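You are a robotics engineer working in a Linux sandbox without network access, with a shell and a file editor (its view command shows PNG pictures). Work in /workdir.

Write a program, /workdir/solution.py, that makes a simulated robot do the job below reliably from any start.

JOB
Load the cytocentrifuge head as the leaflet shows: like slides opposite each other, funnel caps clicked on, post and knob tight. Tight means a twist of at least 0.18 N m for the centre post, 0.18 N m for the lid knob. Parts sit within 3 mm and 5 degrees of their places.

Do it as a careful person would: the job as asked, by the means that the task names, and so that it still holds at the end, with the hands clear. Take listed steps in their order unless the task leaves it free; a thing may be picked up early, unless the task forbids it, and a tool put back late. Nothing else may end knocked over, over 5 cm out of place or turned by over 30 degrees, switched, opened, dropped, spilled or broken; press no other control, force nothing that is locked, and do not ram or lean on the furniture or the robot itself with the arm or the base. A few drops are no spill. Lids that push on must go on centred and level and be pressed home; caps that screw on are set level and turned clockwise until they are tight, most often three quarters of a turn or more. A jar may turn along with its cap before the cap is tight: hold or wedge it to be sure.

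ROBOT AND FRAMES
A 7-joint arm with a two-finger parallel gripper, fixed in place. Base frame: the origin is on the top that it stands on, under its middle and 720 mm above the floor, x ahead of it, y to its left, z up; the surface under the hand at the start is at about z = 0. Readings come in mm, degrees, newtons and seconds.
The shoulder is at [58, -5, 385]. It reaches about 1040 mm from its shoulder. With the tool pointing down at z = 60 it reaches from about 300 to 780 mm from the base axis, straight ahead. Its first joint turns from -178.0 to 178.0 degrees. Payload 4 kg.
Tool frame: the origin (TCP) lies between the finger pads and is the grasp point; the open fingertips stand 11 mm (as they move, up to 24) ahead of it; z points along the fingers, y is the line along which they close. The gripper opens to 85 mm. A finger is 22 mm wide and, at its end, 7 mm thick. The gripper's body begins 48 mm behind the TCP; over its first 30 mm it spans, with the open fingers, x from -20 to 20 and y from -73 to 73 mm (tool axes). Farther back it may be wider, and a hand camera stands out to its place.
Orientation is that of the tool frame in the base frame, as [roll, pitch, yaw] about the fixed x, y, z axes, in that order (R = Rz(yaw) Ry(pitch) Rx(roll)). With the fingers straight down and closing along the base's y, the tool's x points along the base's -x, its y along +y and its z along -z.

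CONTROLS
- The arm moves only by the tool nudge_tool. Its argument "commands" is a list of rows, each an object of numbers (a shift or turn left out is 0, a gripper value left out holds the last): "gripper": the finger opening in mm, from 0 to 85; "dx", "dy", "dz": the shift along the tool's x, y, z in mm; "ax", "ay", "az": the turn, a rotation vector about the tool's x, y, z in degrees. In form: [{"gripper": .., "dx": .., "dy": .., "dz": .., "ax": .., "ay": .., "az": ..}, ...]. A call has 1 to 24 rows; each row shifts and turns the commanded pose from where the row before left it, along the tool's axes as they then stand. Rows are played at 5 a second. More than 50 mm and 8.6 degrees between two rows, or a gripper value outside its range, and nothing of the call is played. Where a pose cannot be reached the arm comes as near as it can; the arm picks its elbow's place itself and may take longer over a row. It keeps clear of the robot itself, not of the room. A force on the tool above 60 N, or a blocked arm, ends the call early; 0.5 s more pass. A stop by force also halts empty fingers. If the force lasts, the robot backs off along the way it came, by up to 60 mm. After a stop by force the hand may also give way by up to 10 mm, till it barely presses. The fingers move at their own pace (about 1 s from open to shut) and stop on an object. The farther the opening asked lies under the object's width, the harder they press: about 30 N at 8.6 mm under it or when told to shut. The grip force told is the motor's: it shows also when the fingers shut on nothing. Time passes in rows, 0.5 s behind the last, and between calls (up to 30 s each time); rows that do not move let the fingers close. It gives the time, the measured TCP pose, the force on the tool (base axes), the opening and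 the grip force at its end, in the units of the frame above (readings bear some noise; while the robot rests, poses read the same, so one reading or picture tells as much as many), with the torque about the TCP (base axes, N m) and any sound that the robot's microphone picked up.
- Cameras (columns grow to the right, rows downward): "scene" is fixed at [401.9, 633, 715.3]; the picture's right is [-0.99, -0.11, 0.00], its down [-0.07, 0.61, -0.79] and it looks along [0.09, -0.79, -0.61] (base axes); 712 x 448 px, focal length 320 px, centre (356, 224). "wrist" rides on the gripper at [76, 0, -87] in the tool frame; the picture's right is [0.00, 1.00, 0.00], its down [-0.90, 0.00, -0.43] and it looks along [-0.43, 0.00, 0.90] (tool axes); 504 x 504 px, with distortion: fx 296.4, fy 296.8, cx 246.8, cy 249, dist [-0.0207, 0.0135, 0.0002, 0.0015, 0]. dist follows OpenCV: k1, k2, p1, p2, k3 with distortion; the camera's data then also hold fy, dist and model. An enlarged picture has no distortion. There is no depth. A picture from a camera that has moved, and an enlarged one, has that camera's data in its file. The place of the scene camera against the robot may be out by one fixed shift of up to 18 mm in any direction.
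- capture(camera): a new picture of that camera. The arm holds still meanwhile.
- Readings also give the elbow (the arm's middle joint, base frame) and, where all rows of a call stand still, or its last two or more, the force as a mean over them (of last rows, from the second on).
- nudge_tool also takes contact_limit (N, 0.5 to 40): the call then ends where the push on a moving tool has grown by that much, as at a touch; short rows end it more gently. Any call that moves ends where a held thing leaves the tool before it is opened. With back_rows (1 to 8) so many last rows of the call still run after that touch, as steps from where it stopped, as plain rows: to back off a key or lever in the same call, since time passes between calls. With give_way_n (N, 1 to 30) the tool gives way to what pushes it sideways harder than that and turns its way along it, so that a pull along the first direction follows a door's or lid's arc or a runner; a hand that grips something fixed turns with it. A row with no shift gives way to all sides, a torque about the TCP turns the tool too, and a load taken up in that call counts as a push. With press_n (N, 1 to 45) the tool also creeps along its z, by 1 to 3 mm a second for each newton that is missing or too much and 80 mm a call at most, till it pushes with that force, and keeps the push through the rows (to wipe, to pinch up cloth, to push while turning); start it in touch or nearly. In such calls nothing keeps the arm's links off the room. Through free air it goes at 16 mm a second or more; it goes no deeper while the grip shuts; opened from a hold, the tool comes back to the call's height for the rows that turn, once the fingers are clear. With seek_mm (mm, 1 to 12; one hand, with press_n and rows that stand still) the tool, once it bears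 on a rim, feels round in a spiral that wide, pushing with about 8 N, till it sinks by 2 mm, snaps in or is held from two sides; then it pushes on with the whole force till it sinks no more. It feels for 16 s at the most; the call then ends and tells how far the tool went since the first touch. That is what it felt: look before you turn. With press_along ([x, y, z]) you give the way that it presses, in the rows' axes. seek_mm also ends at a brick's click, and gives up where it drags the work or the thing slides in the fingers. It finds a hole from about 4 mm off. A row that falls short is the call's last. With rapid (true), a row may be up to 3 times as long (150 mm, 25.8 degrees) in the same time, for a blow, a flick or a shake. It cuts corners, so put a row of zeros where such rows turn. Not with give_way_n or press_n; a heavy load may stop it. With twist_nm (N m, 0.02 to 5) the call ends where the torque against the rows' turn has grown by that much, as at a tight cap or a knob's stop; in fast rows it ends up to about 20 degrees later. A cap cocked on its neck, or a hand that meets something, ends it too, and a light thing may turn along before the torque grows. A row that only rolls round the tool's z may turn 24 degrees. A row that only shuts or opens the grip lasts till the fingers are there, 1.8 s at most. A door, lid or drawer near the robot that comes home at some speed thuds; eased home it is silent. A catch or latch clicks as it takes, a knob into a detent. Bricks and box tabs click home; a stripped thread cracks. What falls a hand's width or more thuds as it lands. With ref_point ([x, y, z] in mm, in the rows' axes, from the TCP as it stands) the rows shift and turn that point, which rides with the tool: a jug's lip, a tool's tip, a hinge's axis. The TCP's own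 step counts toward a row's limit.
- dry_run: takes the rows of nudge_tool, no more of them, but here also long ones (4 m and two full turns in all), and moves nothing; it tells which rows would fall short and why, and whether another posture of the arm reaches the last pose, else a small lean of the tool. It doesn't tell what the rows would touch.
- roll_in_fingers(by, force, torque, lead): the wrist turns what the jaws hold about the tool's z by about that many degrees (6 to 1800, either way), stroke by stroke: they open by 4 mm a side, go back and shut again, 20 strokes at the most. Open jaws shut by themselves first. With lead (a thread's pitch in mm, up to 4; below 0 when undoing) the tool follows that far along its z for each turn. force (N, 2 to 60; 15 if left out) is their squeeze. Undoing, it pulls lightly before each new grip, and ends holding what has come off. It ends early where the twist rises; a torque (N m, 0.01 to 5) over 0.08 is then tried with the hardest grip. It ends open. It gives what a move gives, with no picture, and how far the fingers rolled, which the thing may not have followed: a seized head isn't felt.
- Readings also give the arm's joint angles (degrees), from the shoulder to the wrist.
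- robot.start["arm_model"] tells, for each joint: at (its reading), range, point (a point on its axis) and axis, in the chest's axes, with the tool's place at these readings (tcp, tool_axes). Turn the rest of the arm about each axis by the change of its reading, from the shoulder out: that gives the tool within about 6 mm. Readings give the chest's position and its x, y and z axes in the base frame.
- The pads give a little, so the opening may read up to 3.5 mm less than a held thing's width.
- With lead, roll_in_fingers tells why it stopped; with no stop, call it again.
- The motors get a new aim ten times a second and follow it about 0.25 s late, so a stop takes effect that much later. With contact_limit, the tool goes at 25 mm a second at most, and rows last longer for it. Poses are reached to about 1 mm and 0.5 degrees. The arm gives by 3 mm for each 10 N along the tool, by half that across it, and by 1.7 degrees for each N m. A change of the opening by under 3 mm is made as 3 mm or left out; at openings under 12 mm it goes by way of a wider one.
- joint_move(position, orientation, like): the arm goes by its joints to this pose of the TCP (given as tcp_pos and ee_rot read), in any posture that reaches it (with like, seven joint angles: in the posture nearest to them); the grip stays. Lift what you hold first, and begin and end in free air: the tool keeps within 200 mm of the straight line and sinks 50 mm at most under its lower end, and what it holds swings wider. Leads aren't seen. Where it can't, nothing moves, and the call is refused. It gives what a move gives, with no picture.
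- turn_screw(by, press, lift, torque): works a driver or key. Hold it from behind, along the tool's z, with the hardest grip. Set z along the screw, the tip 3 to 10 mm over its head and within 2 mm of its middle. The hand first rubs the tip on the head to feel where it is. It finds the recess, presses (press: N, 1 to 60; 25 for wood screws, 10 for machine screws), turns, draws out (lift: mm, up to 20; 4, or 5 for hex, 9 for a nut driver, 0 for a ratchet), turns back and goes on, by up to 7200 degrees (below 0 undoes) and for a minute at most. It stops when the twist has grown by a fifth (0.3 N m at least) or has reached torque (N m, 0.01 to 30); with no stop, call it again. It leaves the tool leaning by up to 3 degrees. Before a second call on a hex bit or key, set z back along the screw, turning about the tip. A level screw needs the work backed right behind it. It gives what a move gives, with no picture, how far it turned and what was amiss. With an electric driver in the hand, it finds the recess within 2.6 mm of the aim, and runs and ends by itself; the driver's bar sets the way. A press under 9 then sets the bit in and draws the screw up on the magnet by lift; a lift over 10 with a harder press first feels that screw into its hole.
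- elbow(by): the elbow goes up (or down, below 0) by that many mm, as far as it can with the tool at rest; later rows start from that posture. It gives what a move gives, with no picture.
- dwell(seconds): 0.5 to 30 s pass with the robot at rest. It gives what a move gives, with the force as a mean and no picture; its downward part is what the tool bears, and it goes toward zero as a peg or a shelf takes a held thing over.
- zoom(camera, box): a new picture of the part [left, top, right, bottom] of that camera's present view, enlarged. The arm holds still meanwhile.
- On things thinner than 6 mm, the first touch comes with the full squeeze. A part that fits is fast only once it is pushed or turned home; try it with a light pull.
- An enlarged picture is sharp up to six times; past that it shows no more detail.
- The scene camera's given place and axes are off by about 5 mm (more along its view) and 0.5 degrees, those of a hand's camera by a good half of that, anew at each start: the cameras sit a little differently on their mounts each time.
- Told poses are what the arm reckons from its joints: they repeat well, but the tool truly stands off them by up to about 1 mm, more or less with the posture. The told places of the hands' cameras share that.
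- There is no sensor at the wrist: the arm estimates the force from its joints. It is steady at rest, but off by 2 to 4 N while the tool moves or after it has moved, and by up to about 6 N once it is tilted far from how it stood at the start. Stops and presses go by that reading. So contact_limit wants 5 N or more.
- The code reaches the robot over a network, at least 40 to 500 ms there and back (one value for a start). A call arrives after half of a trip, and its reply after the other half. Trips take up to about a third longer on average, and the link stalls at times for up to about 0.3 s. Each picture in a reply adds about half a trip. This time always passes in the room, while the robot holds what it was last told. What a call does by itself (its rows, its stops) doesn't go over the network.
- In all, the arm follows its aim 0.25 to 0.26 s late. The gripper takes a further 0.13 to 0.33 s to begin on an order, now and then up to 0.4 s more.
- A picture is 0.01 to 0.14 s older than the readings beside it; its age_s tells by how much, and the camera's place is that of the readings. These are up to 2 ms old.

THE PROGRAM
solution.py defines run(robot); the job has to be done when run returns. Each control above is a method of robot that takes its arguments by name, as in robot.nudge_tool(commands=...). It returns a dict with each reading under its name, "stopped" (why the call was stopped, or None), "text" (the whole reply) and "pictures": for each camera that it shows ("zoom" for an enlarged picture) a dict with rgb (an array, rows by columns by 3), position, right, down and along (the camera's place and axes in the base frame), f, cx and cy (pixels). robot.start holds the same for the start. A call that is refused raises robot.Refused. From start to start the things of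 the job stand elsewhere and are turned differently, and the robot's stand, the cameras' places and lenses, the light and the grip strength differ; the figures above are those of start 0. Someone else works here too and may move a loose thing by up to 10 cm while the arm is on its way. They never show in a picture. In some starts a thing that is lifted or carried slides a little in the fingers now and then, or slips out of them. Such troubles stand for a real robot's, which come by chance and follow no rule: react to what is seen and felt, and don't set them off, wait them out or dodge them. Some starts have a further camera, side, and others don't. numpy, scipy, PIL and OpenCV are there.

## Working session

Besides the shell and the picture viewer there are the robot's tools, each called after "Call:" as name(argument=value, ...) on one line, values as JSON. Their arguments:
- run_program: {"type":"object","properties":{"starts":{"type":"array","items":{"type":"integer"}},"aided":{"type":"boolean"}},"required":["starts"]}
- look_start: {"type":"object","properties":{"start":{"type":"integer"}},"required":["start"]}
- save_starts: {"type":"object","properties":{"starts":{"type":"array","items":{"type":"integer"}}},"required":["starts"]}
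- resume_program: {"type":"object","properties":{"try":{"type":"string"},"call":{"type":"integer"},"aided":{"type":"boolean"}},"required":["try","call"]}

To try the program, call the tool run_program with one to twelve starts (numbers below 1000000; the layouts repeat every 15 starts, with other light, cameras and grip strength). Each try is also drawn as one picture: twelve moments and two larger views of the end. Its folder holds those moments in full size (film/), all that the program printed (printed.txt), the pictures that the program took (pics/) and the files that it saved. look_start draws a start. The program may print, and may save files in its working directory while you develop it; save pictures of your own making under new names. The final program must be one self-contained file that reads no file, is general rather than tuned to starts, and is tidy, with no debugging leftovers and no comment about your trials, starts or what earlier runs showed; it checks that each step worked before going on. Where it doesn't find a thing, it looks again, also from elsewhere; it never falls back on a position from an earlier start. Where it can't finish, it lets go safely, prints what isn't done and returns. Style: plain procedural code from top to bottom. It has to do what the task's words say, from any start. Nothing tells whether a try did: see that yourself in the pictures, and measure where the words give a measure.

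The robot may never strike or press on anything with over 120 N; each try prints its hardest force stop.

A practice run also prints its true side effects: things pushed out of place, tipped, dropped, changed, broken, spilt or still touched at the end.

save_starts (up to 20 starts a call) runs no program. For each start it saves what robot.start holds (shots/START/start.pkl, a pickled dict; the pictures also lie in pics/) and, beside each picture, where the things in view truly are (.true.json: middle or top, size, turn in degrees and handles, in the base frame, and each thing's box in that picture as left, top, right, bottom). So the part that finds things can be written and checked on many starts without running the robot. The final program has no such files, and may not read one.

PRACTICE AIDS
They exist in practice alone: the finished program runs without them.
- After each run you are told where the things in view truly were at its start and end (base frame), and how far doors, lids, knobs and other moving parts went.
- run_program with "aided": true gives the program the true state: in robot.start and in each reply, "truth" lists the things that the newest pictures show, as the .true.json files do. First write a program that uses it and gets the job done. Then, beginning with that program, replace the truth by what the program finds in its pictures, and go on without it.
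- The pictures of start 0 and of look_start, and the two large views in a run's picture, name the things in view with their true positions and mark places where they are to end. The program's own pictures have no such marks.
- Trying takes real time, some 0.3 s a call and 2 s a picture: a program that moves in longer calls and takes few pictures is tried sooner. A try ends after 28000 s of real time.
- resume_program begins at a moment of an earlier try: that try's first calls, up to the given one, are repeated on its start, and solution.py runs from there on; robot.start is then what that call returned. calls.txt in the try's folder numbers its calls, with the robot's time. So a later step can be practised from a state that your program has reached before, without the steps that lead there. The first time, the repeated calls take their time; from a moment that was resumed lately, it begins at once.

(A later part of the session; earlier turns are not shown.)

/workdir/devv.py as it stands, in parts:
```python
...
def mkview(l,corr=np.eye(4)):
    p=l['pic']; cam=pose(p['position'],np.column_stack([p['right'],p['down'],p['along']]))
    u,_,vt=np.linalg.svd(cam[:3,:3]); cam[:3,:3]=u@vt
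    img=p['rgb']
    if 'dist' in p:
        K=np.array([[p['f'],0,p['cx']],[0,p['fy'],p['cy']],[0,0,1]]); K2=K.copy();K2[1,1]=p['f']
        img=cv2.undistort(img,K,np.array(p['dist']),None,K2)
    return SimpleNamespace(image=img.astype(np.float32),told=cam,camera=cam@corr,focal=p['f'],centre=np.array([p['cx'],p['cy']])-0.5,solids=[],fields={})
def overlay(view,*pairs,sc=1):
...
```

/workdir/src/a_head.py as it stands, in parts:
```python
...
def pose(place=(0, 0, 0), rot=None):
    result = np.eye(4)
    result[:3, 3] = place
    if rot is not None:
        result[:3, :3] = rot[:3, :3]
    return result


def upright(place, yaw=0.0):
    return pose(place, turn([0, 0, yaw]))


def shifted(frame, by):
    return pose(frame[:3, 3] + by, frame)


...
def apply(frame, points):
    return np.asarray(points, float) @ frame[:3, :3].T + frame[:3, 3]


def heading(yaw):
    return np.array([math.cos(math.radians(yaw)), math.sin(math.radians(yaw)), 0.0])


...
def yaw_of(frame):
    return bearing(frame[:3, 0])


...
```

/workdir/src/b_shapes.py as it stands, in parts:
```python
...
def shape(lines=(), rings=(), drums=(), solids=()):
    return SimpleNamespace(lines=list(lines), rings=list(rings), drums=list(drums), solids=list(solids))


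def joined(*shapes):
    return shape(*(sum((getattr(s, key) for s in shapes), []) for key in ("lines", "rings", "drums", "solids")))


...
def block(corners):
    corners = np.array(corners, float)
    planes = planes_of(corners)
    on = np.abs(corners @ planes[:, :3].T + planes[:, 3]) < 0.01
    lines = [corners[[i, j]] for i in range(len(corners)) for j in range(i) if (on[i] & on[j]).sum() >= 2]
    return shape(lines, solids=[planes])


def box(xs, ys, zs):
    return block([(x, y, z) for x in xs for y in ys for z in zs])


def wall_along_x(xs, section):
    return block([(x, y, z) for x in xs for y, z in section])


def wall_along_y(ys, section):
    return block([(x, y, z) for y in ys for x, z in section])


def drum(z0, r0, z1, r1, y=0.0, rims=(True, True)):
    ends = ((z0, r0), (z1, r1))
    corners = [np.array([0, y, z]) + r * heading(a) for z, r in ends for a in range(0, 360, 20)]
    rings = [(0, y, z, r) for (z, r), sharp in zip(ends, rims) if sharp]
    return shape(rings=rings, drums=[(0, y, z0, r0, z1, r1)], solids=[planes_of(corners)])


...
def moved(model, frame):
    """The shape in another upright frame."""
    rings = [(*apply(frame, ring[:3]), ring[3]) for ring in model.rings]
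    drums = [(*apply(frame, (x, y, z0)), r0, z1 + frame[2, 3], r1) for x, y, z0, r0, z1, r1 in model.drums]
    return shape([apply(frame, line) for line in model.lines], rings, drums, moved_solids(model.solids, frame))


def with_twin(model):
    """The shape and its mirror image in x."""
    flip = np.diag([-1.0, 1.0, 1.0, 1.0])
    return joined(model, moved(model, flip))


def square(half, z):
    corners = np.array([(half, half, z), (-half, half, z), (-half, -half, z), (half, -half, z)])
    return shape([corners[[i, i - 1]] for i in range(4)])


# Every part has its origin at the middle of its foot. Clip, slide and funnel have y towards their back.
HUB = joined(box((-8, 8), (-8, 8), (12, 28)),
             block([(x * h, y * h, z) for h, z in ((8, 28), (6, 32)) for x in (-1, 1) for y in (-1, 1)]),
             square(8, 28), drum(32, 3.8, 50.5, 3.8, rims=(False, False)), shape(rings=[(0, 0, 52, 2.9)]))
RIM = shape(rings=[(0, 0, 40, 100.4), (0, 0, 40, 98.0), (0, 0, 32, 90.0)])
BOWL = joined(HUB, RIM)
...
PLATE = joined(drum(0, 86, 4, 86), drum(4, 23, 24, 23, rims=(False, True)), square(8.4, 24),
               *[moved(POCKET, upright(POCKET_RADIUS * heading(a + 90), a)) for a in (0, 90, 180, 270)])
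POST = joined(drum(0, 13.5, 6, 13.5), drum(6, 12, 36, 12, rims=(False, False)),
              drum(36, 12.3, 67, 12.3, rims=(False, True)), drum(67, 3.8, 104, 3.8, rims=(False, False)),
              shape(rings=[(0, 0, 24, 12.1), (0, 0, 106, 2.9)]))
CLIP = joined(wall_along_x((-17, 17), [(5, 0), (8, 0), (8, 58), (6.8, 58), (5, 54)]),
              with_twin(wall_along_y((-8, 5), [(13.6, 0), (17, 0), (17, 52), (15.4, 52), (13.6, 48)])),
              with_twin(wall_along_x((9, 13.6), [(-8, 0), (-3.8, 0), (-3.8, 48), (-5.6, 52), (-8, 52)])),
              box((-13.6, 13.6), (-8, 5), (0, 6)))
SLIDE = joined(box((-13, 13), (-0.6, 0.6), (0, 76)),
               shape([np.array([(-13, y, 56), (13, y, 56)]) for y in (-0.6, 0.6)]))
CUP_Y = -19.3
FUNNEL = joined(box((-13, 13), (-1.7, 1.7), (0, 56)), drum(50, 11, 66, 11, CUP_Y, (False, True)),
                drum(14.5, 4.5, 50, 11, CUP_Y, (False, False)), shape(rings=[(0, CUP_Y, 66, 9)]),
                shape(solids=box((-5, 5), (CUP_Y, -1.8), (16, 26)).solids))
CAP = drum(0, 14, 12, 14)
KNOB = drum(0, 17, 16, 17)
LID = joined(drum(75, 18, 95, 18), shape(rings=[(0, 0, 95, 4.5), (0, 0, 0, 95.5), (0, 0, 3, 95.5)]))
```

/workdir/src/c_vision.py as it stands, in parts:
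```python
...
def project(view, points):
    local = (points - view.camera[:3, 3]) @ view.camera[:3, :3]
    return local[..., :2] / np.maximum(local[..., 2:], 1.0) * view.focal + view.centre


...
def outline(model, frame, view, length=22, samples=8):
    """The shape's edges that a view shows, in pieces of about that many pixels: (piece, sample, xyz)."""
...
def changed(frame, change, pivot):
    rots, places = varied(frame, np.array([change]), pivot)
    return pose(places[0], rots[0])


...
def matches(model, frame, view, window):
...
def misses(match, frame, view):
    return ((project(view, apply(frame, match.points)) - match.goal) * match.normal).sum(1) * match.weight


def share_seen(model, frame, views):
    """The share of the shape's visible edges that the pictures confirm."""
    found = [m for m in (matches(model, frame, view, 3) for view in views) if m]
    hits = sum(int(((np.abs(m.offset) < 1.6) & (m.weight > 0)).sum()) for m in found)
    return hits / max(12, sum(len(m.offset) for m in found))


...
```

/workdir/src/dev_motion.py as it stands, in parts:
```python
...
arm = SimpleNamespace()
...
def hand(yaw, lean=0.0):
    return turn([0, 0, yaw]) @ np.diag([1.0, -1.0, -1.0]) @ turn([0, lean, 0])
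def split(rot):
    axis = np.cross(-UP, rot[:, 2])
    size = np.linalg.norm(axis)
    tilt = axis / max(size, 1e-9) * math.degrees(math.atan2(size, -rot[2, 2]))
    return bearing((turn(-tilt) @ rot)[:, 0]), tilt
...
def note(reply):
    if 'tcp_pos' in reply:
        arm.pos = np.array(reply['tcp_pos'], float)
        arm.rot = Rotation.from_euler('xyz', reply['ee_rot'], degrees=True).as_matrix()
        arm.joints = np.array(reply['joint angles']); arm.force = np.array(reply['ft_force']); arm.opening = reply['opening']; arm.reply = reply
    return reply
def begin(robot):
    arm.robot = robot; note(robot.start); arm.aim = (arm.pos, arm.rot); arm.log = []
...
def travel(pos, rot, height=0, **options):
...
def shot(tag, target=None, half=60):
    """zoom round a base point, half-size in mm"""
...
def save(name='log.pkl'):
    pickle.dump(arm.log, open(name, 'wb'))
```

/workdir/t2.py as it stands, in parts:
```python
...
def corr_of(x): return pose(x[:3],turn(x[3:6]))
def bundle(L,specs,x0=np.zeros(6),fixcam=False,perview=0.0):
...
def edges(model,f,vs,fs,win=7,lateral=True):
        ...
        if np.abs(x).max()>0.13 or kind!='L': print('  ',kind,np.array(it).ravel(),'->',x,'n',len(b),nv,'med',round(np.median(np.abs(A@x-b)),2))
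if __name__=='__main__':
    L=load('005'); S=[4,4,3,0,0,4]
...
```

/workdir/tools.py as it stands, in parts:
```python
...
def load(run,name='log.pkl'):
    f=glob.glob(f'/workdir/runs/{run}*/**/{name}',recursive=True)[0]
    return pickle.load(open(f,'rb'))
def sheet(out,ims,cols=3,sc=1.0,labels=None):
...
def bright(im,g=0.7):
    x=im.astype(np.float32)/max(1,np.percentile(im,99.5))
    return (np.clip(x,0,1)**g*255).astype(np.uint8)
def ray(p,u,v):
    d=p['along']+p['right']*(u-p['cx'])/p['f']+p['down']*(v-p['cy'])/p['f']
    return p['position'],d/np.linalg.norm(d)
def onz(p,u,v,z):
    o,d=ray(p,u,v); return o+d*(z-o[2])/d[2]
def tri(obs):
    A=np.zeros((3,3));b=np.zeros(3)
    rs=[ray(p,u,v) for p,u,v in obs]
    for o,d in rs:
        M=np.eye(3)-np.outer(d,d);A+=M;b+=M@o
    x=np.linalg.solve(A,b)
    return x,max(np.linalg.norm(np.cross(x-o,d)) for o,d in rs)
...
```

```bash
cd /workdir; python3 - <<'E'
s=open('src/b_shapes.py').read()
s=s.replace('''HUB = joined(box((-8, 8), (-8, 8), (12, 28)),
             block([(x * h, y * h, z) for h, z in ((8, 28), (6, 32)) for x in (-1, 1) for y in (-1, 1)]),
             square(8, 28), drum(32, 3.8, 50.5, 3.8, rims=(False, False)), shape(rings=[(0, 0, 52, 2.9)]))
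RIM = shape(rings=[(0, 0, 40, 100.4), (0, 0, 40, 98.0), (0, 0, 32, 90.0)])''','''HUB = joined(block([(x * h, y * h, z) for h, z in ((8, 12), (8, 29), (6, 33)) for x in (-1, 1) for y in (-1, 1)]),
             drum(33, 4, 50.5, 4, rims=(False, False)), shape(rings=[(0, 0, 52, 3)]))
RIM = shape(rings=[(0, 0, 40.5, 100.4), (0, 0, 40.5, 97.9), (0, 0, 32.5, 89.8)])''')
s=s.replace('(-1.7, 1.7), (0, 56))','(-1.7, 1.7), (0, 54))').replace('CUP_Y = -19.3','CUP_Y = -19.2').replace('drum(14.5, 4.5, 50','drum(14.5, 5, 50')
s=s.replace('CAP = drum(0, 14, 12, 14)','CAP = joined(drum(0, 13.6, 10.8, 13.6), shape(rings=[(0, 0, 11.6, 13.2)]))')
open('src/b_shapes.py','w').write(s)
E
cat > t3.py <<'E'
exec(open('t2.py').read().split("if __name__")[0])
L=load('005'); S=[4,4,3,0,0,4]
specs=[(('hub',),HUB,upright([500,-72,0],138),S),(('clip',),CLIP,upright([471,153,4],137),S),(('funnel',),FUNNEL,upright([711,-113,4],137)@pose([0,14.3,0]),[4,4,3,1,0,4]),(('slide',),SLIDE,upright([429,108,4],137),[4,4,3,2,0,4]),(('cap',),CAP,upright([646,-168,4]),[4,4,1,0,0,0])]
x,out=bundle(L,specs)
for s,o in zip(specs,out):
    if s[0][0]!='clip': print(s[0]); edges(s[1],*o,lateral=s[0][0]!='cap')
ims=[overlay(o[1][k],s[1],o[2][k]) for s,o,k in zip(specs,out,(1,1,1,1,0))]
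L=load('006'); R=[4,4,3,0,0,0]
at=lambda u,v: upright([580,177,4],45)@pose([u,v,0])
specs=[(('plate','pocket'),PLATE,at(0,0),S),(('post',),POST,at(153,51),R),(('knob',),KNOB,at(154,-44),R),(('boss','lid'),LID,upright([205,-234,4]),R),(('rim','fingers'),BOWL,upright([450,-27,0],40),S)]
x,out=bundle(L,specs)
for s,o in zip(specs,out): print(s[0]); edges(s[1],*o,lateral=False)
ims+=[overlay(o[1][k],s[1],o[0]) for s,o,k in zip(specs,out,(5,0,0,3))]
sheet('a',ims)
E
python3 t3.py | cut -c1-150 | awk '/plate/&&!/tilt/{c=0} {c++; if(!(c>14 && /^   L/ && p)) print} /^..plate....pocket..$/{p=1}'
```

```text
camera [ 1.27 -0.88 -2.08  0.07  0.06 -0.  ]
('hub',) [500.15 -72.67   0.23] 138.18 tilt 0.0 rms [0.21 0.19 0.1 ] mean [0.07 0.08 0.2 ] [0.91 0.99 0.95 0.97 0.94 0.98 0.93 0.94 0.96]
('clip',) [471.06 153.05   4.06] 137.37 tilt 0.0 rms [0.17 0.16 0.19] mean [ 0.06 -0.    0.19] [0.95 0.89 0.85 0.9  0.95 0.86 0.87 0.95 0.94 0.84 0.88
('funnel',) [ 701.32 -123.86    4.19] 137.33 tilt 0.04 rms [0.35 0.48 0.51] mean [ 0.25  0.16 -0.2 ] [0.83 0.87 0.83 0.88 0.92 0.88 0.88 0.83 0.98]
('slide',) [428.74 107.01   4.48] 137.45 tilt 1.05 rms [0.23 0.26 0.29] mean [-0.16 -0.94  0.4 ] [0.7  0.73 0.68 0.63]
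('cap',) [ 646.39 -168.76    4.56] 0.0 tilt 0.0 rms [0.88 1.47 0.23] mean [0.66 0.12 2.  ] [0.73 0.72 0.68]
('hub',)
   L [ 8. -8. 12. -8. -8. 12.] -> [ 0.    0.08 -0.17] n 27 4 med 0.13
   L [ 8.  8. 12. -8.  8. 12.] -> [ 0.   -0.09 -0.3 ] n 14 2 med 0.11
   L [ 8.  8. 12.  8. -8. 12.] -> [0.06 0.   0.18] n 15 3 med 0.14
   R [ 0  0 52  3] -> [-0.   -0.03 -0.03] n 64 9 med 0.1
   D [ 0.   0.  33.   4.  50.5  4. ] -> [-0.01  0.   -0.02] n 112 8 med 0.23
('funnel',)
   L [-13.    1.7  54.  -13.    1.7   0. ] -> [0.19 0.14 0.  ] n 66 4 med 0.85
   L [ 13.   -1.7   0.  -13.   -1.7   0. ] -> [ 0.    0.2  -0.05] n 23 6 med 1.05
   L [ 13.    1.7   0.  -13.    1.7   0. ] -> [ 0.   -0.07 -0.18] n 15 2 med 0.31
   L [13.   1.7 54.  13.   1.7  0. ] -> [-0.15  0.16  0.  ] n 81 5 med 0.54
   R [  0.  -19.2  66.   11. ] -> [ 0.03 -0.07  0.11] n 196 9 med 0.44
   R [  0.  -19.2  66.    9. ] -> [-0.09 -0.06  0.12] n 159 9 med 0.42
   D [  0.  -19.2  50.   11.   66.   11. ] -> [0.02 0.   0.09] n 78 8 med 0.34
   D [  0.  -19.2  14.5   5.   50.   11. ] -> [0.14 0.   0.15] n 150 8 med 0.67
('slide',)
   L [-13.   -0.6  76.  -13.   -0.6   0. ] -> [ 0.01 -0.14  0.  ] n 52 3 med 0.79
   L [ 13.   -0.6  76.  -13.   -0.6  76. ] -> [ 0.   -0.53  0.07] n 26 4 med 0.19
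   L [ 13.    0.6   0.  -13.    0.6   0. ] -> [0.   0.26 0.18] n 21 4 med 0.82
   L [ 13.    0.6  76.  -13.    0.6  76. ] -> [ 0.   -0.18  0.08] n 26 4 med 0.14
('cap',)
   R [ 0.   0.   0.  13.6] -> [ 0.17 -0.42 -0.1 ] n 56 3 med 0.67
   R [ 0.   0.  10.8 13.6] -> [-0.01  0.37 -0.07] n 114 3 med 0.72
   R [ 0.   0.  11.6 13.2] -> [ 0.21 -0.14  0.03] n 109 3 med 0.7
   D [ 0.   0.   0.  13.6 10.8 13.6] -> [0.19 0.   0.07] n 30 3 med 0.33
camera [-3.55  0.71 -4.19  0.71 -0.04 -0.08]
('plate', 'pocket') [580.35 176.24   3.94] 45.2 tilt 0.0 rms [0.81 0.54 1.3 ] mean [-0.03  0.1  -0.54] [0.65 0.69 0.72 0.67 0.76 0.72 0.86 0.75 0.72]
('post',) [650.44 318.32   2.2 ] 45.0 tilt 0.0 rms [1.2  0.8  0.99] mean [-1.17 -1.69  1.61] [0.81 0.68 0.78]
('knob',) [717.85 251.15   7.87] 45.0 tilt 0.0 rms [0.18 0.17 0.23] mean [ 0.15  0.11 -0.28] [0.8  0.78]
('boss', 'lid') [ 205.61 -234.32    3.37] 0.0 tilt 0.0 rms [0.9  0.67 1.58] mean [ 0.36 -0.16  3.34] [0.66 0.7  0.64 0.47 0.38 0.3  0.38]
('rim', 'fingers') [450.51 -26.11  -1.32] 40.39 tilt 0.0 rms [0.43 0.17 0.6 ] mean [-0.13 -0.16 -0.39] [0.95 0.99 0.99 1.   0.76 0.74 0.74 0.73 0.69]
('plate', 'pocket')
   L [ 8.4  8.4 24.   8.4 -8.4 24. ] -> [ 0.14  0.   -3.25] n 8 4 med 0.38
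   L [-8.4  8.4 24.   8.4  8.4 24. ] -> [ 0.   -0.49 -0.37] n 8 4 med 0.71
   L [-8.4 -8.4 24.  -8.4  8.4 24. ] -> [ 0.35  0.   -3.36] n 8 4 med 0.29
   L [ 8.4 -8.4 24.  -8.4 -8.4 24. ] -> [ 0.   -0.25 -0.29] n 8 4 med 0.69
   L [20.6 57.4 16.  20.6 57.4  4. ] -> [0.3  2.49 0.  ] n 6 3 med 0.2
   L [20.6 80.6 16.  20.6 57.4 16. ] -> [-1.05  0.   -1.83] n 12 4 med 0.14
   L [19.1 80.6 16.  19.1 57.4 16. ] -> [ 0.38  0.   -1.79] n 12 4 med 0.24
   L [-20.6  57.4  16.  -20.6  57.4   4. ] -> [0.26 1.59 0.  ] n 6 3 med 0.97
   L [-20.6  80.6  16.  -20.6  57.4  16. ] -> [ 0.46  0.   -1.42] n 12 4 med 0.25
   L [-19.1  80.6  16.  -19.1  57.4  16. ] -> [ 0.63 -0.   -1.91] n 12 4 med 0.24
   L [-17.6  80.6  13.  -17.6  57.4  13. ] -> [-0.61  0.    0.22] n 8 4 med 0.39
   L [ 17.6  57.4  16.  -17.6  57.4  16. ] -> [0.   0.17 1.17] n 16 4 med 0.46
   L [ 17.6  58.9  16.  -17.6  58.9  16. ] -> [ 0.    0.93 -1.89] n 16 4 med 0.14
   R [ 0.  0.  0. 86.] -> [ 0.54 -0.05  0.59] n 204 9 med 0.6
   R [ 0.  0.  4. 86.] -> [-0.21  0.51  0.14] n 339 9 med 1.28
   R [ 0.  0. 24. 23.] -> [ 0.77 -2.81  0.49] n 72 4 med 0.5
   D [ 0.  0.  4. 23. 24. 23.] -> [0.52 0.   0.88] n 18 3 med 0.46
('post',)
   R [ 0.   0.   0.  13.5] -> [ 0.59  0.18 -0.24] n 18 3 med 0.3
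   R [ 0.   0.   6.  13.5] -> [ 0.55 -0.01 -0.13] n 24 3 med 0.41
   R [ 0.   0.  67.  12.3] -> [ 0.34  0.2  -0.1 ] n 33 3 med 1.24
   R [ 0.   0.  24.  12.1] -> [ 0.07  0.1  -0.12] n 19 3 med 0.52
   R [  0.    0.  106.    2.9] -> [ 0.04 -0.34  0.07] n 12 2 med 0.19
   D [ 0.   0.   0.  13.5  6.  13.5] -> [ 0.28  0.   -0.05] n 6 3 med 0.24
   D [ 0.  0.  6. 12. 36. 12.] -> [-0.12  0.   -0.05] n 24 3 med 0.38
   D [ 0.   0.  36.  12.3 67.  12.3] -> [ 0.5   0.   -0.01] n 30 3 med 0.42
   D [  0.    0.   67.    3.8 104.    3.8] -> [-0.31  0.    0.35] n 33 3 med 0.31
('knob',)
   R [ 0.  0.  0. 17.] -> [ 0.   -0.16 -0.03] n 32 2 med 0.17
   R [ 0.  0. 16. 17.] -> [-0.24  0.21  0.02] n 68 2 med 0.4
   D [ 0.  0.  0. 17. 16. 17.] -> [-0.    0.   -0.03] n 20 2 med 0.36
('boss', 'lid')
   R [ 0.  0. 75. 18.] -> [0.4 0.1 0.1] n 66 7 med 1.15
   R [ 0.  0. 95. 18.] -> [ 0.48 -0.52  0.07] n 123 7 med 1.55
   R [ 0.   0.  95.   4.5] -> [ 0.14 -0.9   0.05] n 51 7 med 1.37
   R [ 0.   0.   0.  95.5] -> [0.45 3.58 0.19] n 205 7 med 0.87
   R [ 0.   0.   3.  95.5] -> [0.43 1.56 0.11] n 228 7 med 0.59
   D [ 0.  0. 75. 18. 95. 18.] -> [ 0.42  0.   -0.17] n 45 7 med 0.98
('rim', 'fingers')
   R [  0.    0.   40.5 100.4] -> [-0.01 -0.1  -0.18] n 292 9 med 0.32
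   R [ 0.   0.  40.5 97.9] -> [ 0.02  0.04 -0.02] n 282 9 med 0.39
   R [ 0.   0.  32.5 89.8] -> [-0.06  0.21 -0.05] n 256 9 med 0.39
   D [ 0.   0.  33.   4.  50.5  4. ] -> [-2.36  0.   -2.03] n 10 5 med 0.2
```

View /workdir/v/a.png

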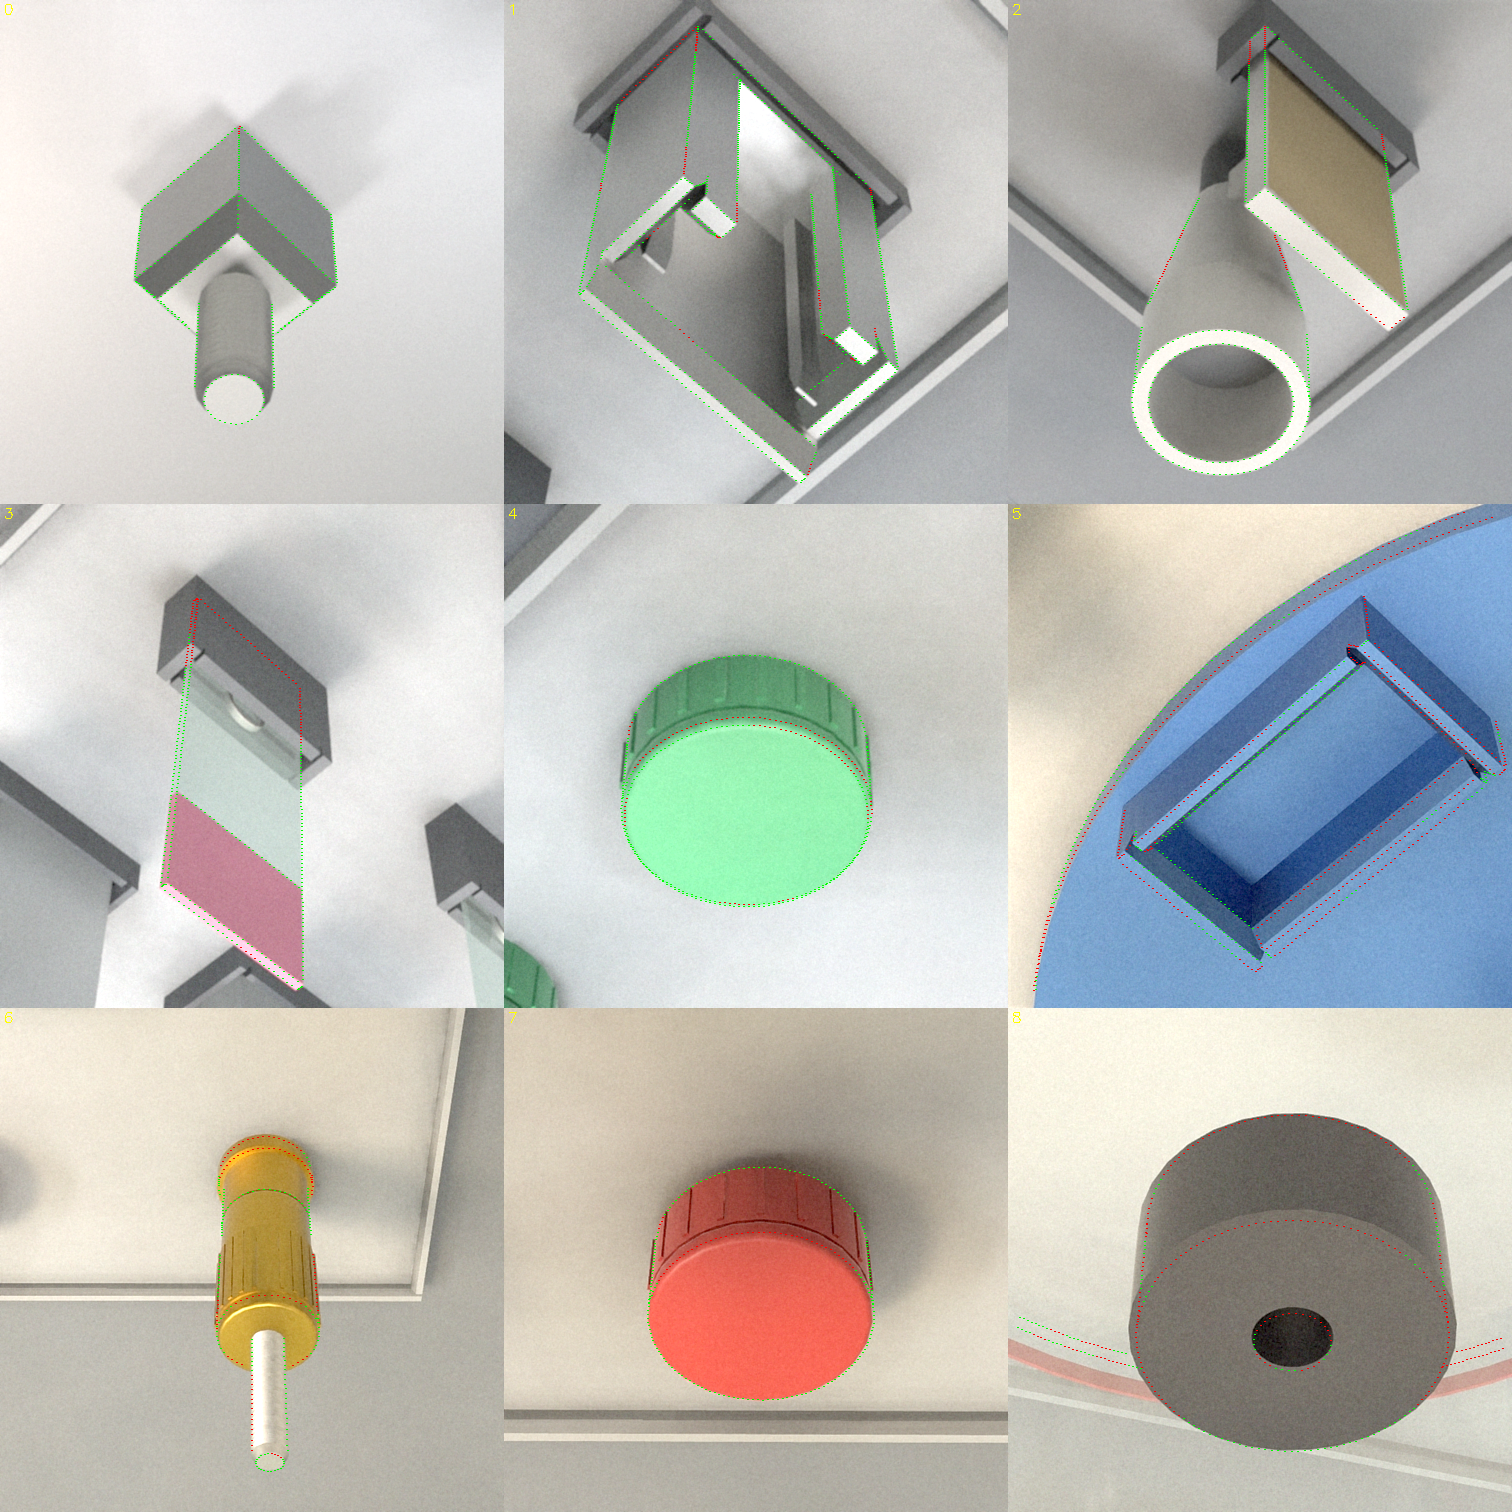

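```bash
cd /workdir; cat > pfit.py <<'E'
exec(open('t2.py').read().split("if __name__")[0])
from scipy.spatial import cKDTree
def pjac(build,p,frame,m,keys):
    # how far each matched piece moves along its normal for a change of each parameter
    base=outline(build(**p),frame,m.view); J=np.zeros((len(m.points),len(keys)))
    for k,key in enumerate(keys):
        q=dict(p); q[key]+=0.03
        o=outline(build(**q),frame,m.view)
        if not len(o): continue
        d,i=cKDTree(o.mean(1)).query(m.points)
        J[:,k]=((project(m.view,apply(frame,o.mean(1)[i]))-project(m.view,apply(frame,m.points)))*m.normal).sum(1)/0.03*(d<0.1)
    return J
def pfit(specs,x0=np.zeros(6),camsig=(3,0.4),wins=(14,10,7,5,3,3)):
    """specs: (list of log entries, build, params, guess, span)"""
    cam=np.array(x0,float); G=[]
    for ls,build,p,g,span in specs:
        vs=[mkview(l,corr_of(cam)) for l in ls]; span=np.array(span,float)
        f=fit(build(**p),g,vs,span)[0]
        G.append(SimpleNamespace(build=build,p=dict(p),f=f,vs=vs,span=span,d=np.zeros((len(vs),3))))
    for win in wins:
        rows=[];n=6
        for g in G:
            g.o=n; n+=6+len(g.p)+3*len(g.vs)
        A=[];b=[];prior=np.zeros(n); prior[:3]=1/camsig[0]; prior[3:6]=1/camsig[1]; at=np.zeros(n); at[:6]=cam-x0
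        for g in G:
            model=g.build(**g.p); keys=list(g.p); prior[g.o:g.o+6]=np.where(g.span>0,0.05,1e3); prior[g.o+6:g.o+6+len(keys)]=1.5
            for i,v in enumerate(g.vs):
                v.camera=shifted(v.told@corr_of(cam),g.d[i]); o=g.o+6+len(keys)+3*i; prior[o:o+3]=1/0.08; at[o:o+3]=g.d[i]
                m=matches(model,g.f,v,win)
                if not m: continue
                r0=misses(m,g.f,v); J=np.zeros((len(r0),n)); c0=v.camera
                for k in range(6):
                    e=np.eye(6)[k]*0.01
                    J[:,g.o+k]=(misses(m,changed(g.f,e,np.zeros(3)),v)-r0)/0.01
                    v.camera=shifted(v.told@corr_of(cam+e),g.d[i]); J[:,k]=(misses(m,g.f,v)-r0)/0.01
                    if k<3: v.camera=shifted(c0,e[:3]); J[:,o+k]=(misses(m,g.f,v)-r0)/0.01
                    v.camera=c0
                J[:,g.o+6:g.o+6+len(keys)]=pjac(g.build,g.p,g.f,m,keys)*m.weight[:,None]
                A.append(J); b.append(-r0)
        A=np.vstack(A); b=np.concatenate(b); x=np.zeros(n)
        for it in range(25):
            w=1/(1+((A@x-b)/(win/8+0.2))**2)
            x=np.linalg.solve((A.T*w)@A+np.diag(prior**2),(A.T*w)@b-prior**2*at)
        cam=cam+x[:6]
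        for g in G:
            g.f=changed(g.f,x[g.o:g.o+6],np.zeros(3)); k=len(g.p)
            for j,key in enumerate(g.p): g.p[key]+=x[g.o+6+j]
            g.d+=x[g.o+6+k:g.o+6+k+3*len(g.vs)].reshape(-1,3)
    print('camera',cam)
    for g in G:
        g.model=g.build(**g.p)
        for i,v in enumerate(g.vs): v.camera=shifted(v.told@corr_of(cam),g.d[i])
        print(g.build.__name__,g.f[:3,3],round(yaw_of(g.f),2),{k:round(float(v),2) for k,v in g.p.items()},'seen',np.array([share_seen(g.model,g.f,[v]) for v in g.vs]),'d',np.abs(g.d).max(0))
    return cam,G
def plate(R,t,br,bh,hole,pr,ox,oy,ix,iy,cx,cy,h,hc):
    P=joined(with_twin(wall_along_y((-oy,oy),[(ix,t),(ox,t),(ox,h),(cx,h),(ix,hc)])),*[wall_along_x((-ix,ix),[(s*iy,t),(s*oy,t),(s*oy,h),(s*cy,h),(s*iy,hc)]) for s in (-1,1)])
    return joined(drum(0,R,t,R),drum(t,br,bh,br,rims=(False,True)),square(hole,bh),*[moved(P,upright(pr*heading(a+90),a)) for a in (0,90,180,270)])
def post(fr,fh,r,kr,tr,th,gz,sr,sz,tip):
    return joined(drum(0,fr,fh,fr),drum(fh,r,36,r,rims=(False,False)),drum(38,kr,62,kr,rims=(False,False)),drum(62,tr,th,tr,rims=(False,True)),drum(th,sr,sz-2,sr,rims=(False,False)),shape(rings=[(0,0,gz,r+0.1),(0,0,sz,tip)]))
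def knob(r,h,tr): return joined(drum(0,r,h-1.5,r,rims=(True,False)),shape(rings=[(0,0,h,tr)]))
def lid(br,z0,z1,hr,R,s1): return joined(drum(z0,br,z1,br),shape(rings=[(0,0,z1,hr),(0,0,0,R),(0,0,s1,R)]))
def bowl(): return BOWL
def rim(): return RIM
E
cat > t3.py <<'E'
exec(open('pfit.py').read())
L=load('006'); R=[4,4,3,0,0,0]; S=[4,4,3,0,0,4]
T=lambda *t:[l for l in L if l['tag'] in t]
at=lambda u,v: upright([580,177,4],45)@pose([u,v,0])
cam,G=pfit([(T('plate','pocket'),plate,dict(R=86,t=4,br=23.5,bh=24,hole=8.4,pr=69,ox=20.6,oy=11.6,ix=17.6,iy=8.6,cx=19.1,cy=10.1,h=14,hc=11),at(0,0),S),
 (T('post'),post,dict(fr=14,fh=6,r=12,kr=12.6,tr=12,th=67,gz=24,sr=4,sz=106,tip=3),at(153,51),R),
 (T('knob'),knob,dict(r=17,h=16,tr=16.5),at(154,-44),[4,4,5,0,0,0]),
 (T('lid','boss'),lid,dict(br=18.3,z0=75,z1=95,hr=4.6,R=95.5,s1=3),upright([205,-234,4]),R),
 (T('rim','fingers'),rim,{},upright([450,-27,0],40),R)],np.array([-3.3,0.7,-4,0.5,0,0]))
sheet('a',[overlay(G[a].vs[b],G[a].model,G[a].f) for a,b in ((0,5),(0,1),(1,0),(2,0),(3,3),(3,6))])
E
time python3 t3.py
```

```text
camera [-3.76 -0.67 -4.29  0.17  0.    0.03]
plate [579.96 177.07   3.11] 45.01 {'R': 85.96, 't': 5.93, 'br': 23.7, 'bh': 23.79, 'hole': 8.29, 'pr': 70.02, 'ox': 20.42, 'oy': 11.42, 'ix': 17.4, 'iy': 8.37, 'cx': 18.86, 'cy': 9.87, 'h': 17.95, 'hc': 15.45} seen [0.9  0.92 0.91 0.88 0.89 0.93 0.96 0.95 0.79] d [0.25 0.15 0.08]
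post [650.7  318.54   3.57] 45.0 {'fr': 13.9, 'fh': 5.91, 'r': 11.86, 'kr': 12.79, 'tr': 11.75, 'th': 68.57, 'gz': 24.73, 'sr': 3.84, 'sz': 104.93, 'tip': 2.96} seen [0.85 0.89 0.93] d [0.07 0.04 0.03]
knob [717.86 251.     8.61] 45.0 {'r': 16.96, 'h': 16.33, 'tr': 16.76} seen [0.92 0.98] d [0.01 0.01 0.  ]
lid [ 205.21 -234.07   11.53] 0.0 {'br': 18.97, 'z0': 68.45, 'z1': 86.44, 'hr': 4.72, 'R': 95.88, 's1': 0.04} seen [0.98 0.98 0.98 1.   0.99 0.99 0.98] d [0.16 0.07 0.12]
rim [450.04 -26.36  -1.18] 40.0 {} seen [0.96 1.   0.99 1.   0.73 0.72 0.73 0.73 0.7 ] d [0.13 0.11 0.12]
real	0m42.186s
user	0m52.420s
sys	0m0.948s
```

View /workdir/v/a.png

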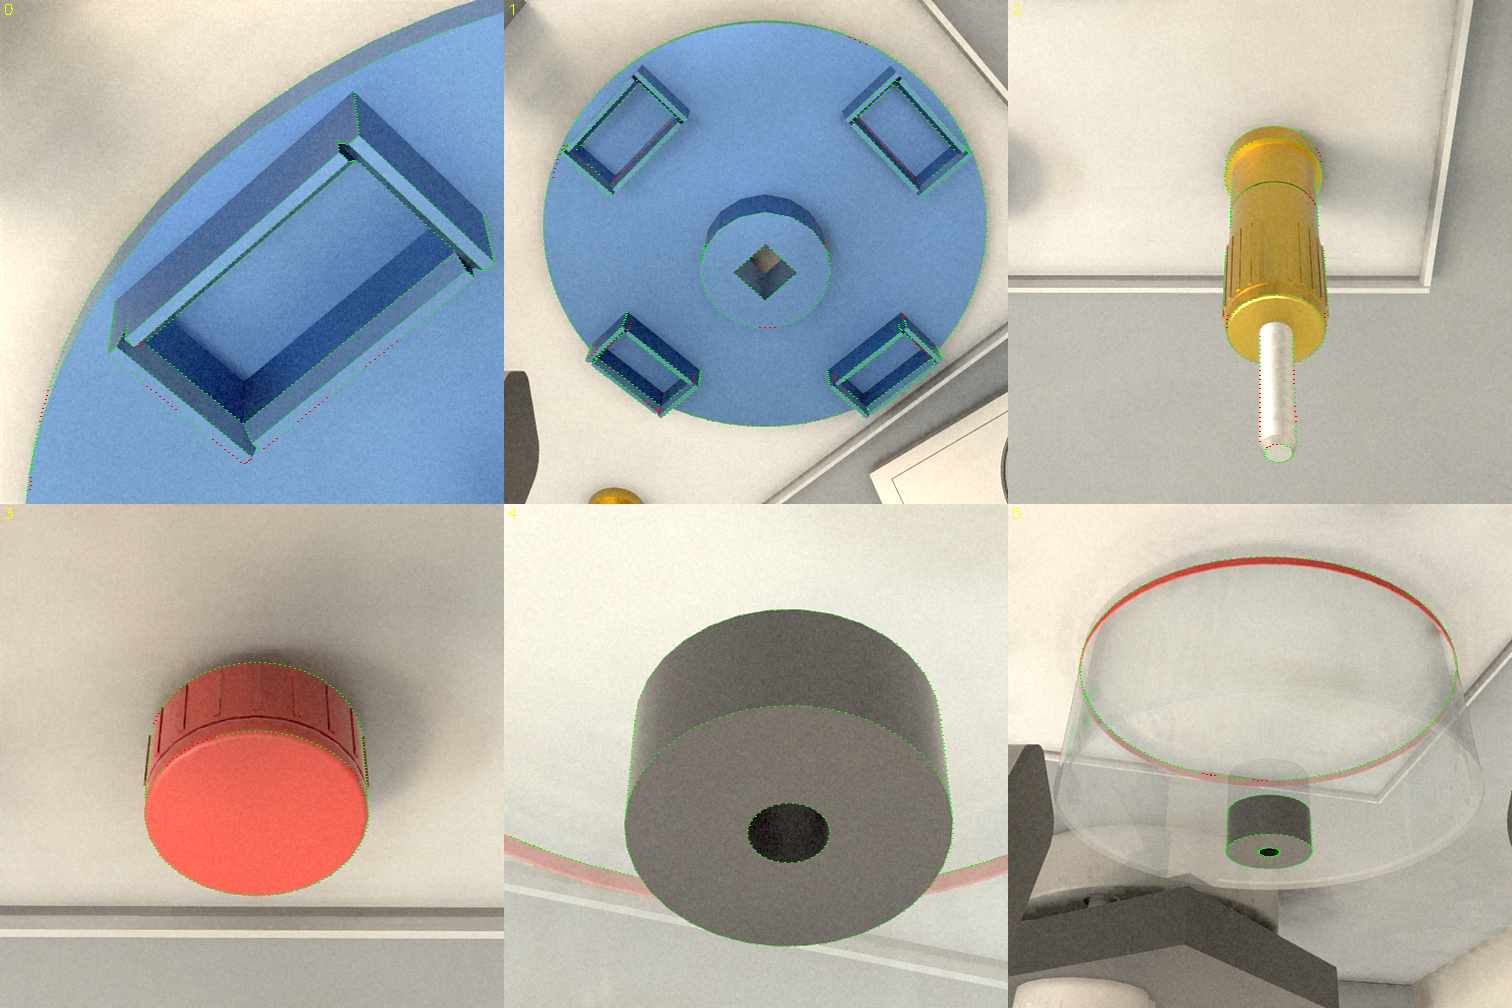

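```bash
cd /workdir; cat src/dev_motion.py > solution.py; cat >> solution.py <<'E'
def run(robot):
    begin(robot)
    def sc(tag,t,half):
        p=robot.start['pictures']['scene']; d=np.array(t)-p['position']; z=d@p['along']
        u,v=p['cx']+p['f']*d@p['right']/z,p['cy']+p['f']*d@p['down']/z; h=p['f']*half/z
        r=robot.zoom(camera='scene',box=[max(0,int(u-1.59*h)),max(0,int(v-h)),min(712,int(u+1.59*h)),min(448,int(v+h))])
        arm.log.append(dict(tag=tag,pic=r['pictures']['zoom'],pos=arm.pos,rot=arm.rot))
    for yaw in (0,90,180):
        travel([450,50,200],hand(yaw),300,grip=30); sc('hand',arm.pos+[0,0,110],150)
    for p,yaw in (([400,100,350],0),([400,-50,350],0),([350,200,330],45),([500,-100,380],45),([400,-100,380],90)):
        travel(p,hand(yaw),330,grip=85); note(robot.dwell(seconds=0.5)); shot('all')
    save()
E
```

```text
(no output)
```

Call:
run_program(starts=[6])

```text
start 6: the program ran to its end; ended at 41 s after 23 calls; force stops 0; side effects: none; picture: runs/007_start6/film.png
truly, at the start (base frame, mm): rotor bowl middle [501.0, -57.0, 26.0], turned 135.0 degrees; carrier plate middle [282.0, 56.0, 16.0], turned 133.0 degrees; slide clip middle [462.0, 142.0, 33.0], turned 133.0 degrees; cell slide middle [416.0, 100.0, 42.0], turned 133.0 degrees; sample funnel middle [879.0, -301.0, 37.0], turned 128.0 degrees; slide clip middle [414.0, 193.0, 33.0], turned 133.0 degrees; cell slide middle [321.0, 202.0, 42.0], turned 133.0 degrees; sample funnel middle [836.0, -247.0, 37.0], turned 128.0 degrees; slide clip middle [366.0, 244.0, 33.0], turned 133.0 degrees; cell slide middle [369.0, 151.0, 42.0], turned 133.0 degrees; sample funnel middle [792.0, -192.0, 37.0], turned 128.0 degrees; slide clip middle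 [319.0, 295.0, 33.0], turned 133.0 degrees; cell slide middle [273.0, 253.0, 42.0], turned 133.0 degrees; sample funnel middle [749.0, -137.0, 37.0], turned 128.0 degrees; rotor lid middle [694.0, -365.0, 52.0], turned 128.0 degrees; funnel cap middle [676.0, -182.0, 10.0], turned 128.0 degrees
truly, at the end (base frame, mm): rotor bowl middle [501.0, -57.0, 26.0], turned 135.0 degrees; carrier plate middle [282.0, 56.0, 16.0], turned 133.0 degrees; slide clip middle [462.0, 142.0, 33.0], turned 133.0 degrees; cell slide middle [416.0, 100.0, 42.0], turned 133.0 degrees; sample funnel middle [879.0, -301.0, 37.0], turned 128.0 degrees; slide clip middle [414.0, 193.0, 33.0], turned 133.0 degrees; cell slide middle [321.0, 202.0, 42.0], turned 133.0 degrees; sample funnel middle [836.0, -247.0, 37.0], turned 128.0 degrees; slide clip middle [366.0, 244.0, 33.0], turned 133.0 degrees; cell slide middle [369.0, 151.0, 42.0], turned 133.0 degrees; sample funnel middle [792.0, -192.0, 37.0], turned 128.0 degrees; slide clip middle [319.0, 295.0, 33.0], turned 133.0 degrees; cell slide middle [273.0, 253.0, 42.0], turned 133.0 degrees; sample funnel middle [749.0, -137.0, 37.0], turned 128.0 degrees; rotor lid middle [694.0, -365.0, 52.0], turned 128.0 degrees; funnel cap middle [676.0, -182.0, 10.0], turned 128.0 degrees
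```

```bash
cd /workdir; python3 -c "
from tools import *
L=load('007')
sheet('a',[bright(l['pic']['rgb'])[:,104:608] if l['tag']=='hand' else l['pic']['rgb'] for l in L],3)
"
```

```text
(no output)
```

View /workdir/v/a.png

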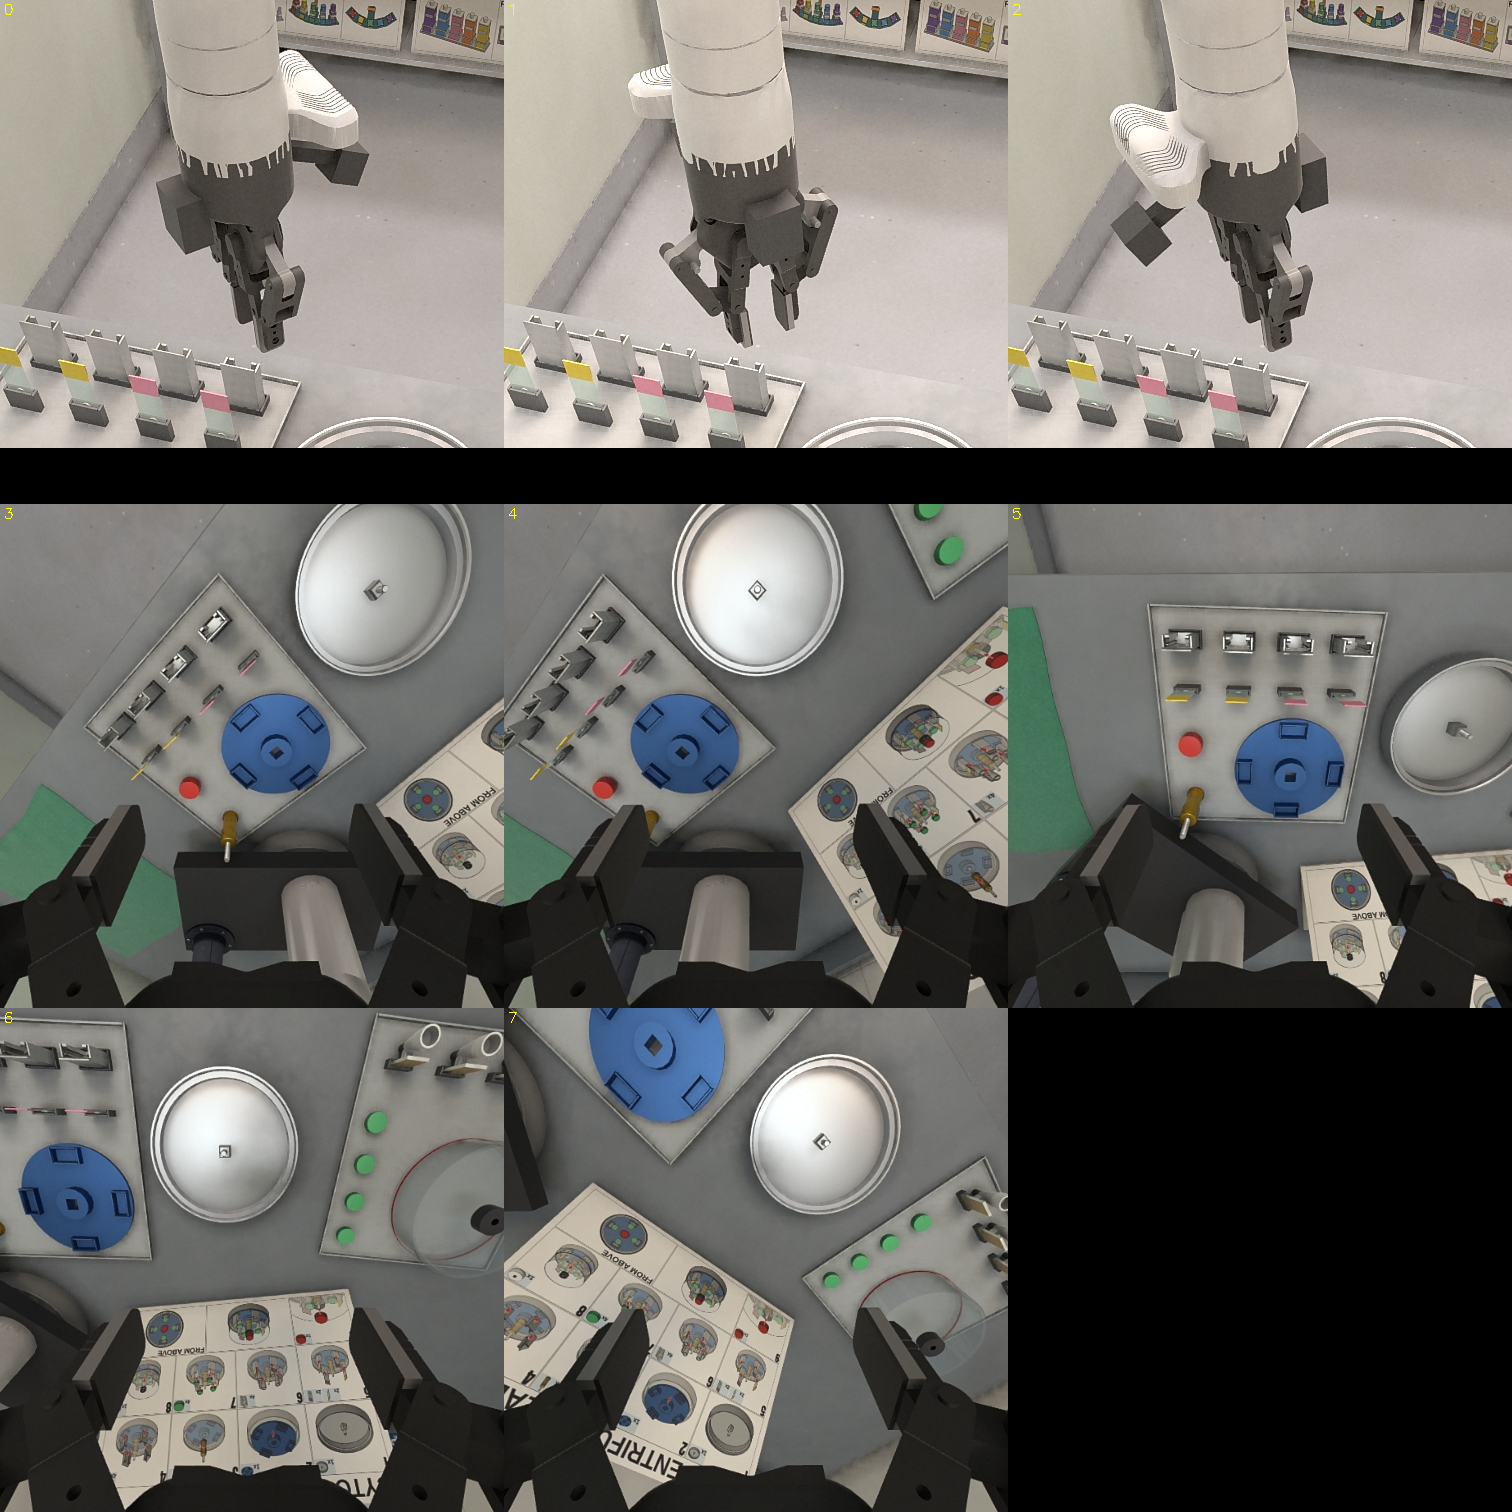

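```bash
cd /workdir; python3 -c "
from tools import *
import json
np.set_printoptions(precision=1,suppress=True)
L=load('007');P=lambda i:L[i]['pic']
def t(n,*o):
    x,e=tri([(P(i),u,v) for i,u,v in o]);print(n,x,round(e,2))
t('ped low corner +y',(3,175,349),(5,125,290))
t('ped top corner +y',(3,176,365),(5,117,305))
t('ped low corner -y',(4,297,349),(5,291,409))
t('ped top corner -y',(4,298,364),(5,287,426))
t('post tip',(3,227,354),(5,175,331))
t('leaf bottom 1',(4,285,307),(5,293,362),(7,89,176))
t('leaf bottom 2',(6,348,281),(7,292,312))
t('leaf mid',(6,344,420),(7,226,421))
print('post',onz(P(3),231,315,4),'knob',onz(P(3),190,284,24))
p=json.load(open('runs/002_start3/pics/003_zoom.json'));p={k:np.array(v) for k,v in p.items()}
q=json.load(open('runs/002_start3/pics/005_zoom.json'));q={k:np.array(v) for k,v in q.items()}
a=onz(q,(1285-783)/1.1,(978-493)/1.1,0);b=onz(q,(1526-783)/1.1,(746-493)/1.1,0);print(a,b)
n=np.cross(b-a,[0,0,1]);o,d=ray(p,(1444-783)/1.1,263/1.1);print('top',o+d*((a-o)@n)/(d@n))
"
```

```text
ped low corner +y [134.3 212.5  85.6] 0.46
ped top corner +y [121.7 208.4 104.2] 1.56
ped low corner -y [ 128.3 -129.8   78.4] 0.57
ped top corner -y [ 116.9 -129.2  101.1] 1.46
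post tip [143.8 129.5 105.3] 0.21
leaf bottom 1 [ 156.3 -118.3    3.3] 2.22
leaf bottom 2 [ 484.7 -370.9   15.6] 0.48
leaf mid [ 370.1 -425.5  192.4] 0.63
post [136.1 128.9   4. ] knob [214.5 193.3  24. ]
[286.8   5.2   0. ] [ 136.  -108.9    0. ]
top [168.3 -84.4 260.6]
```

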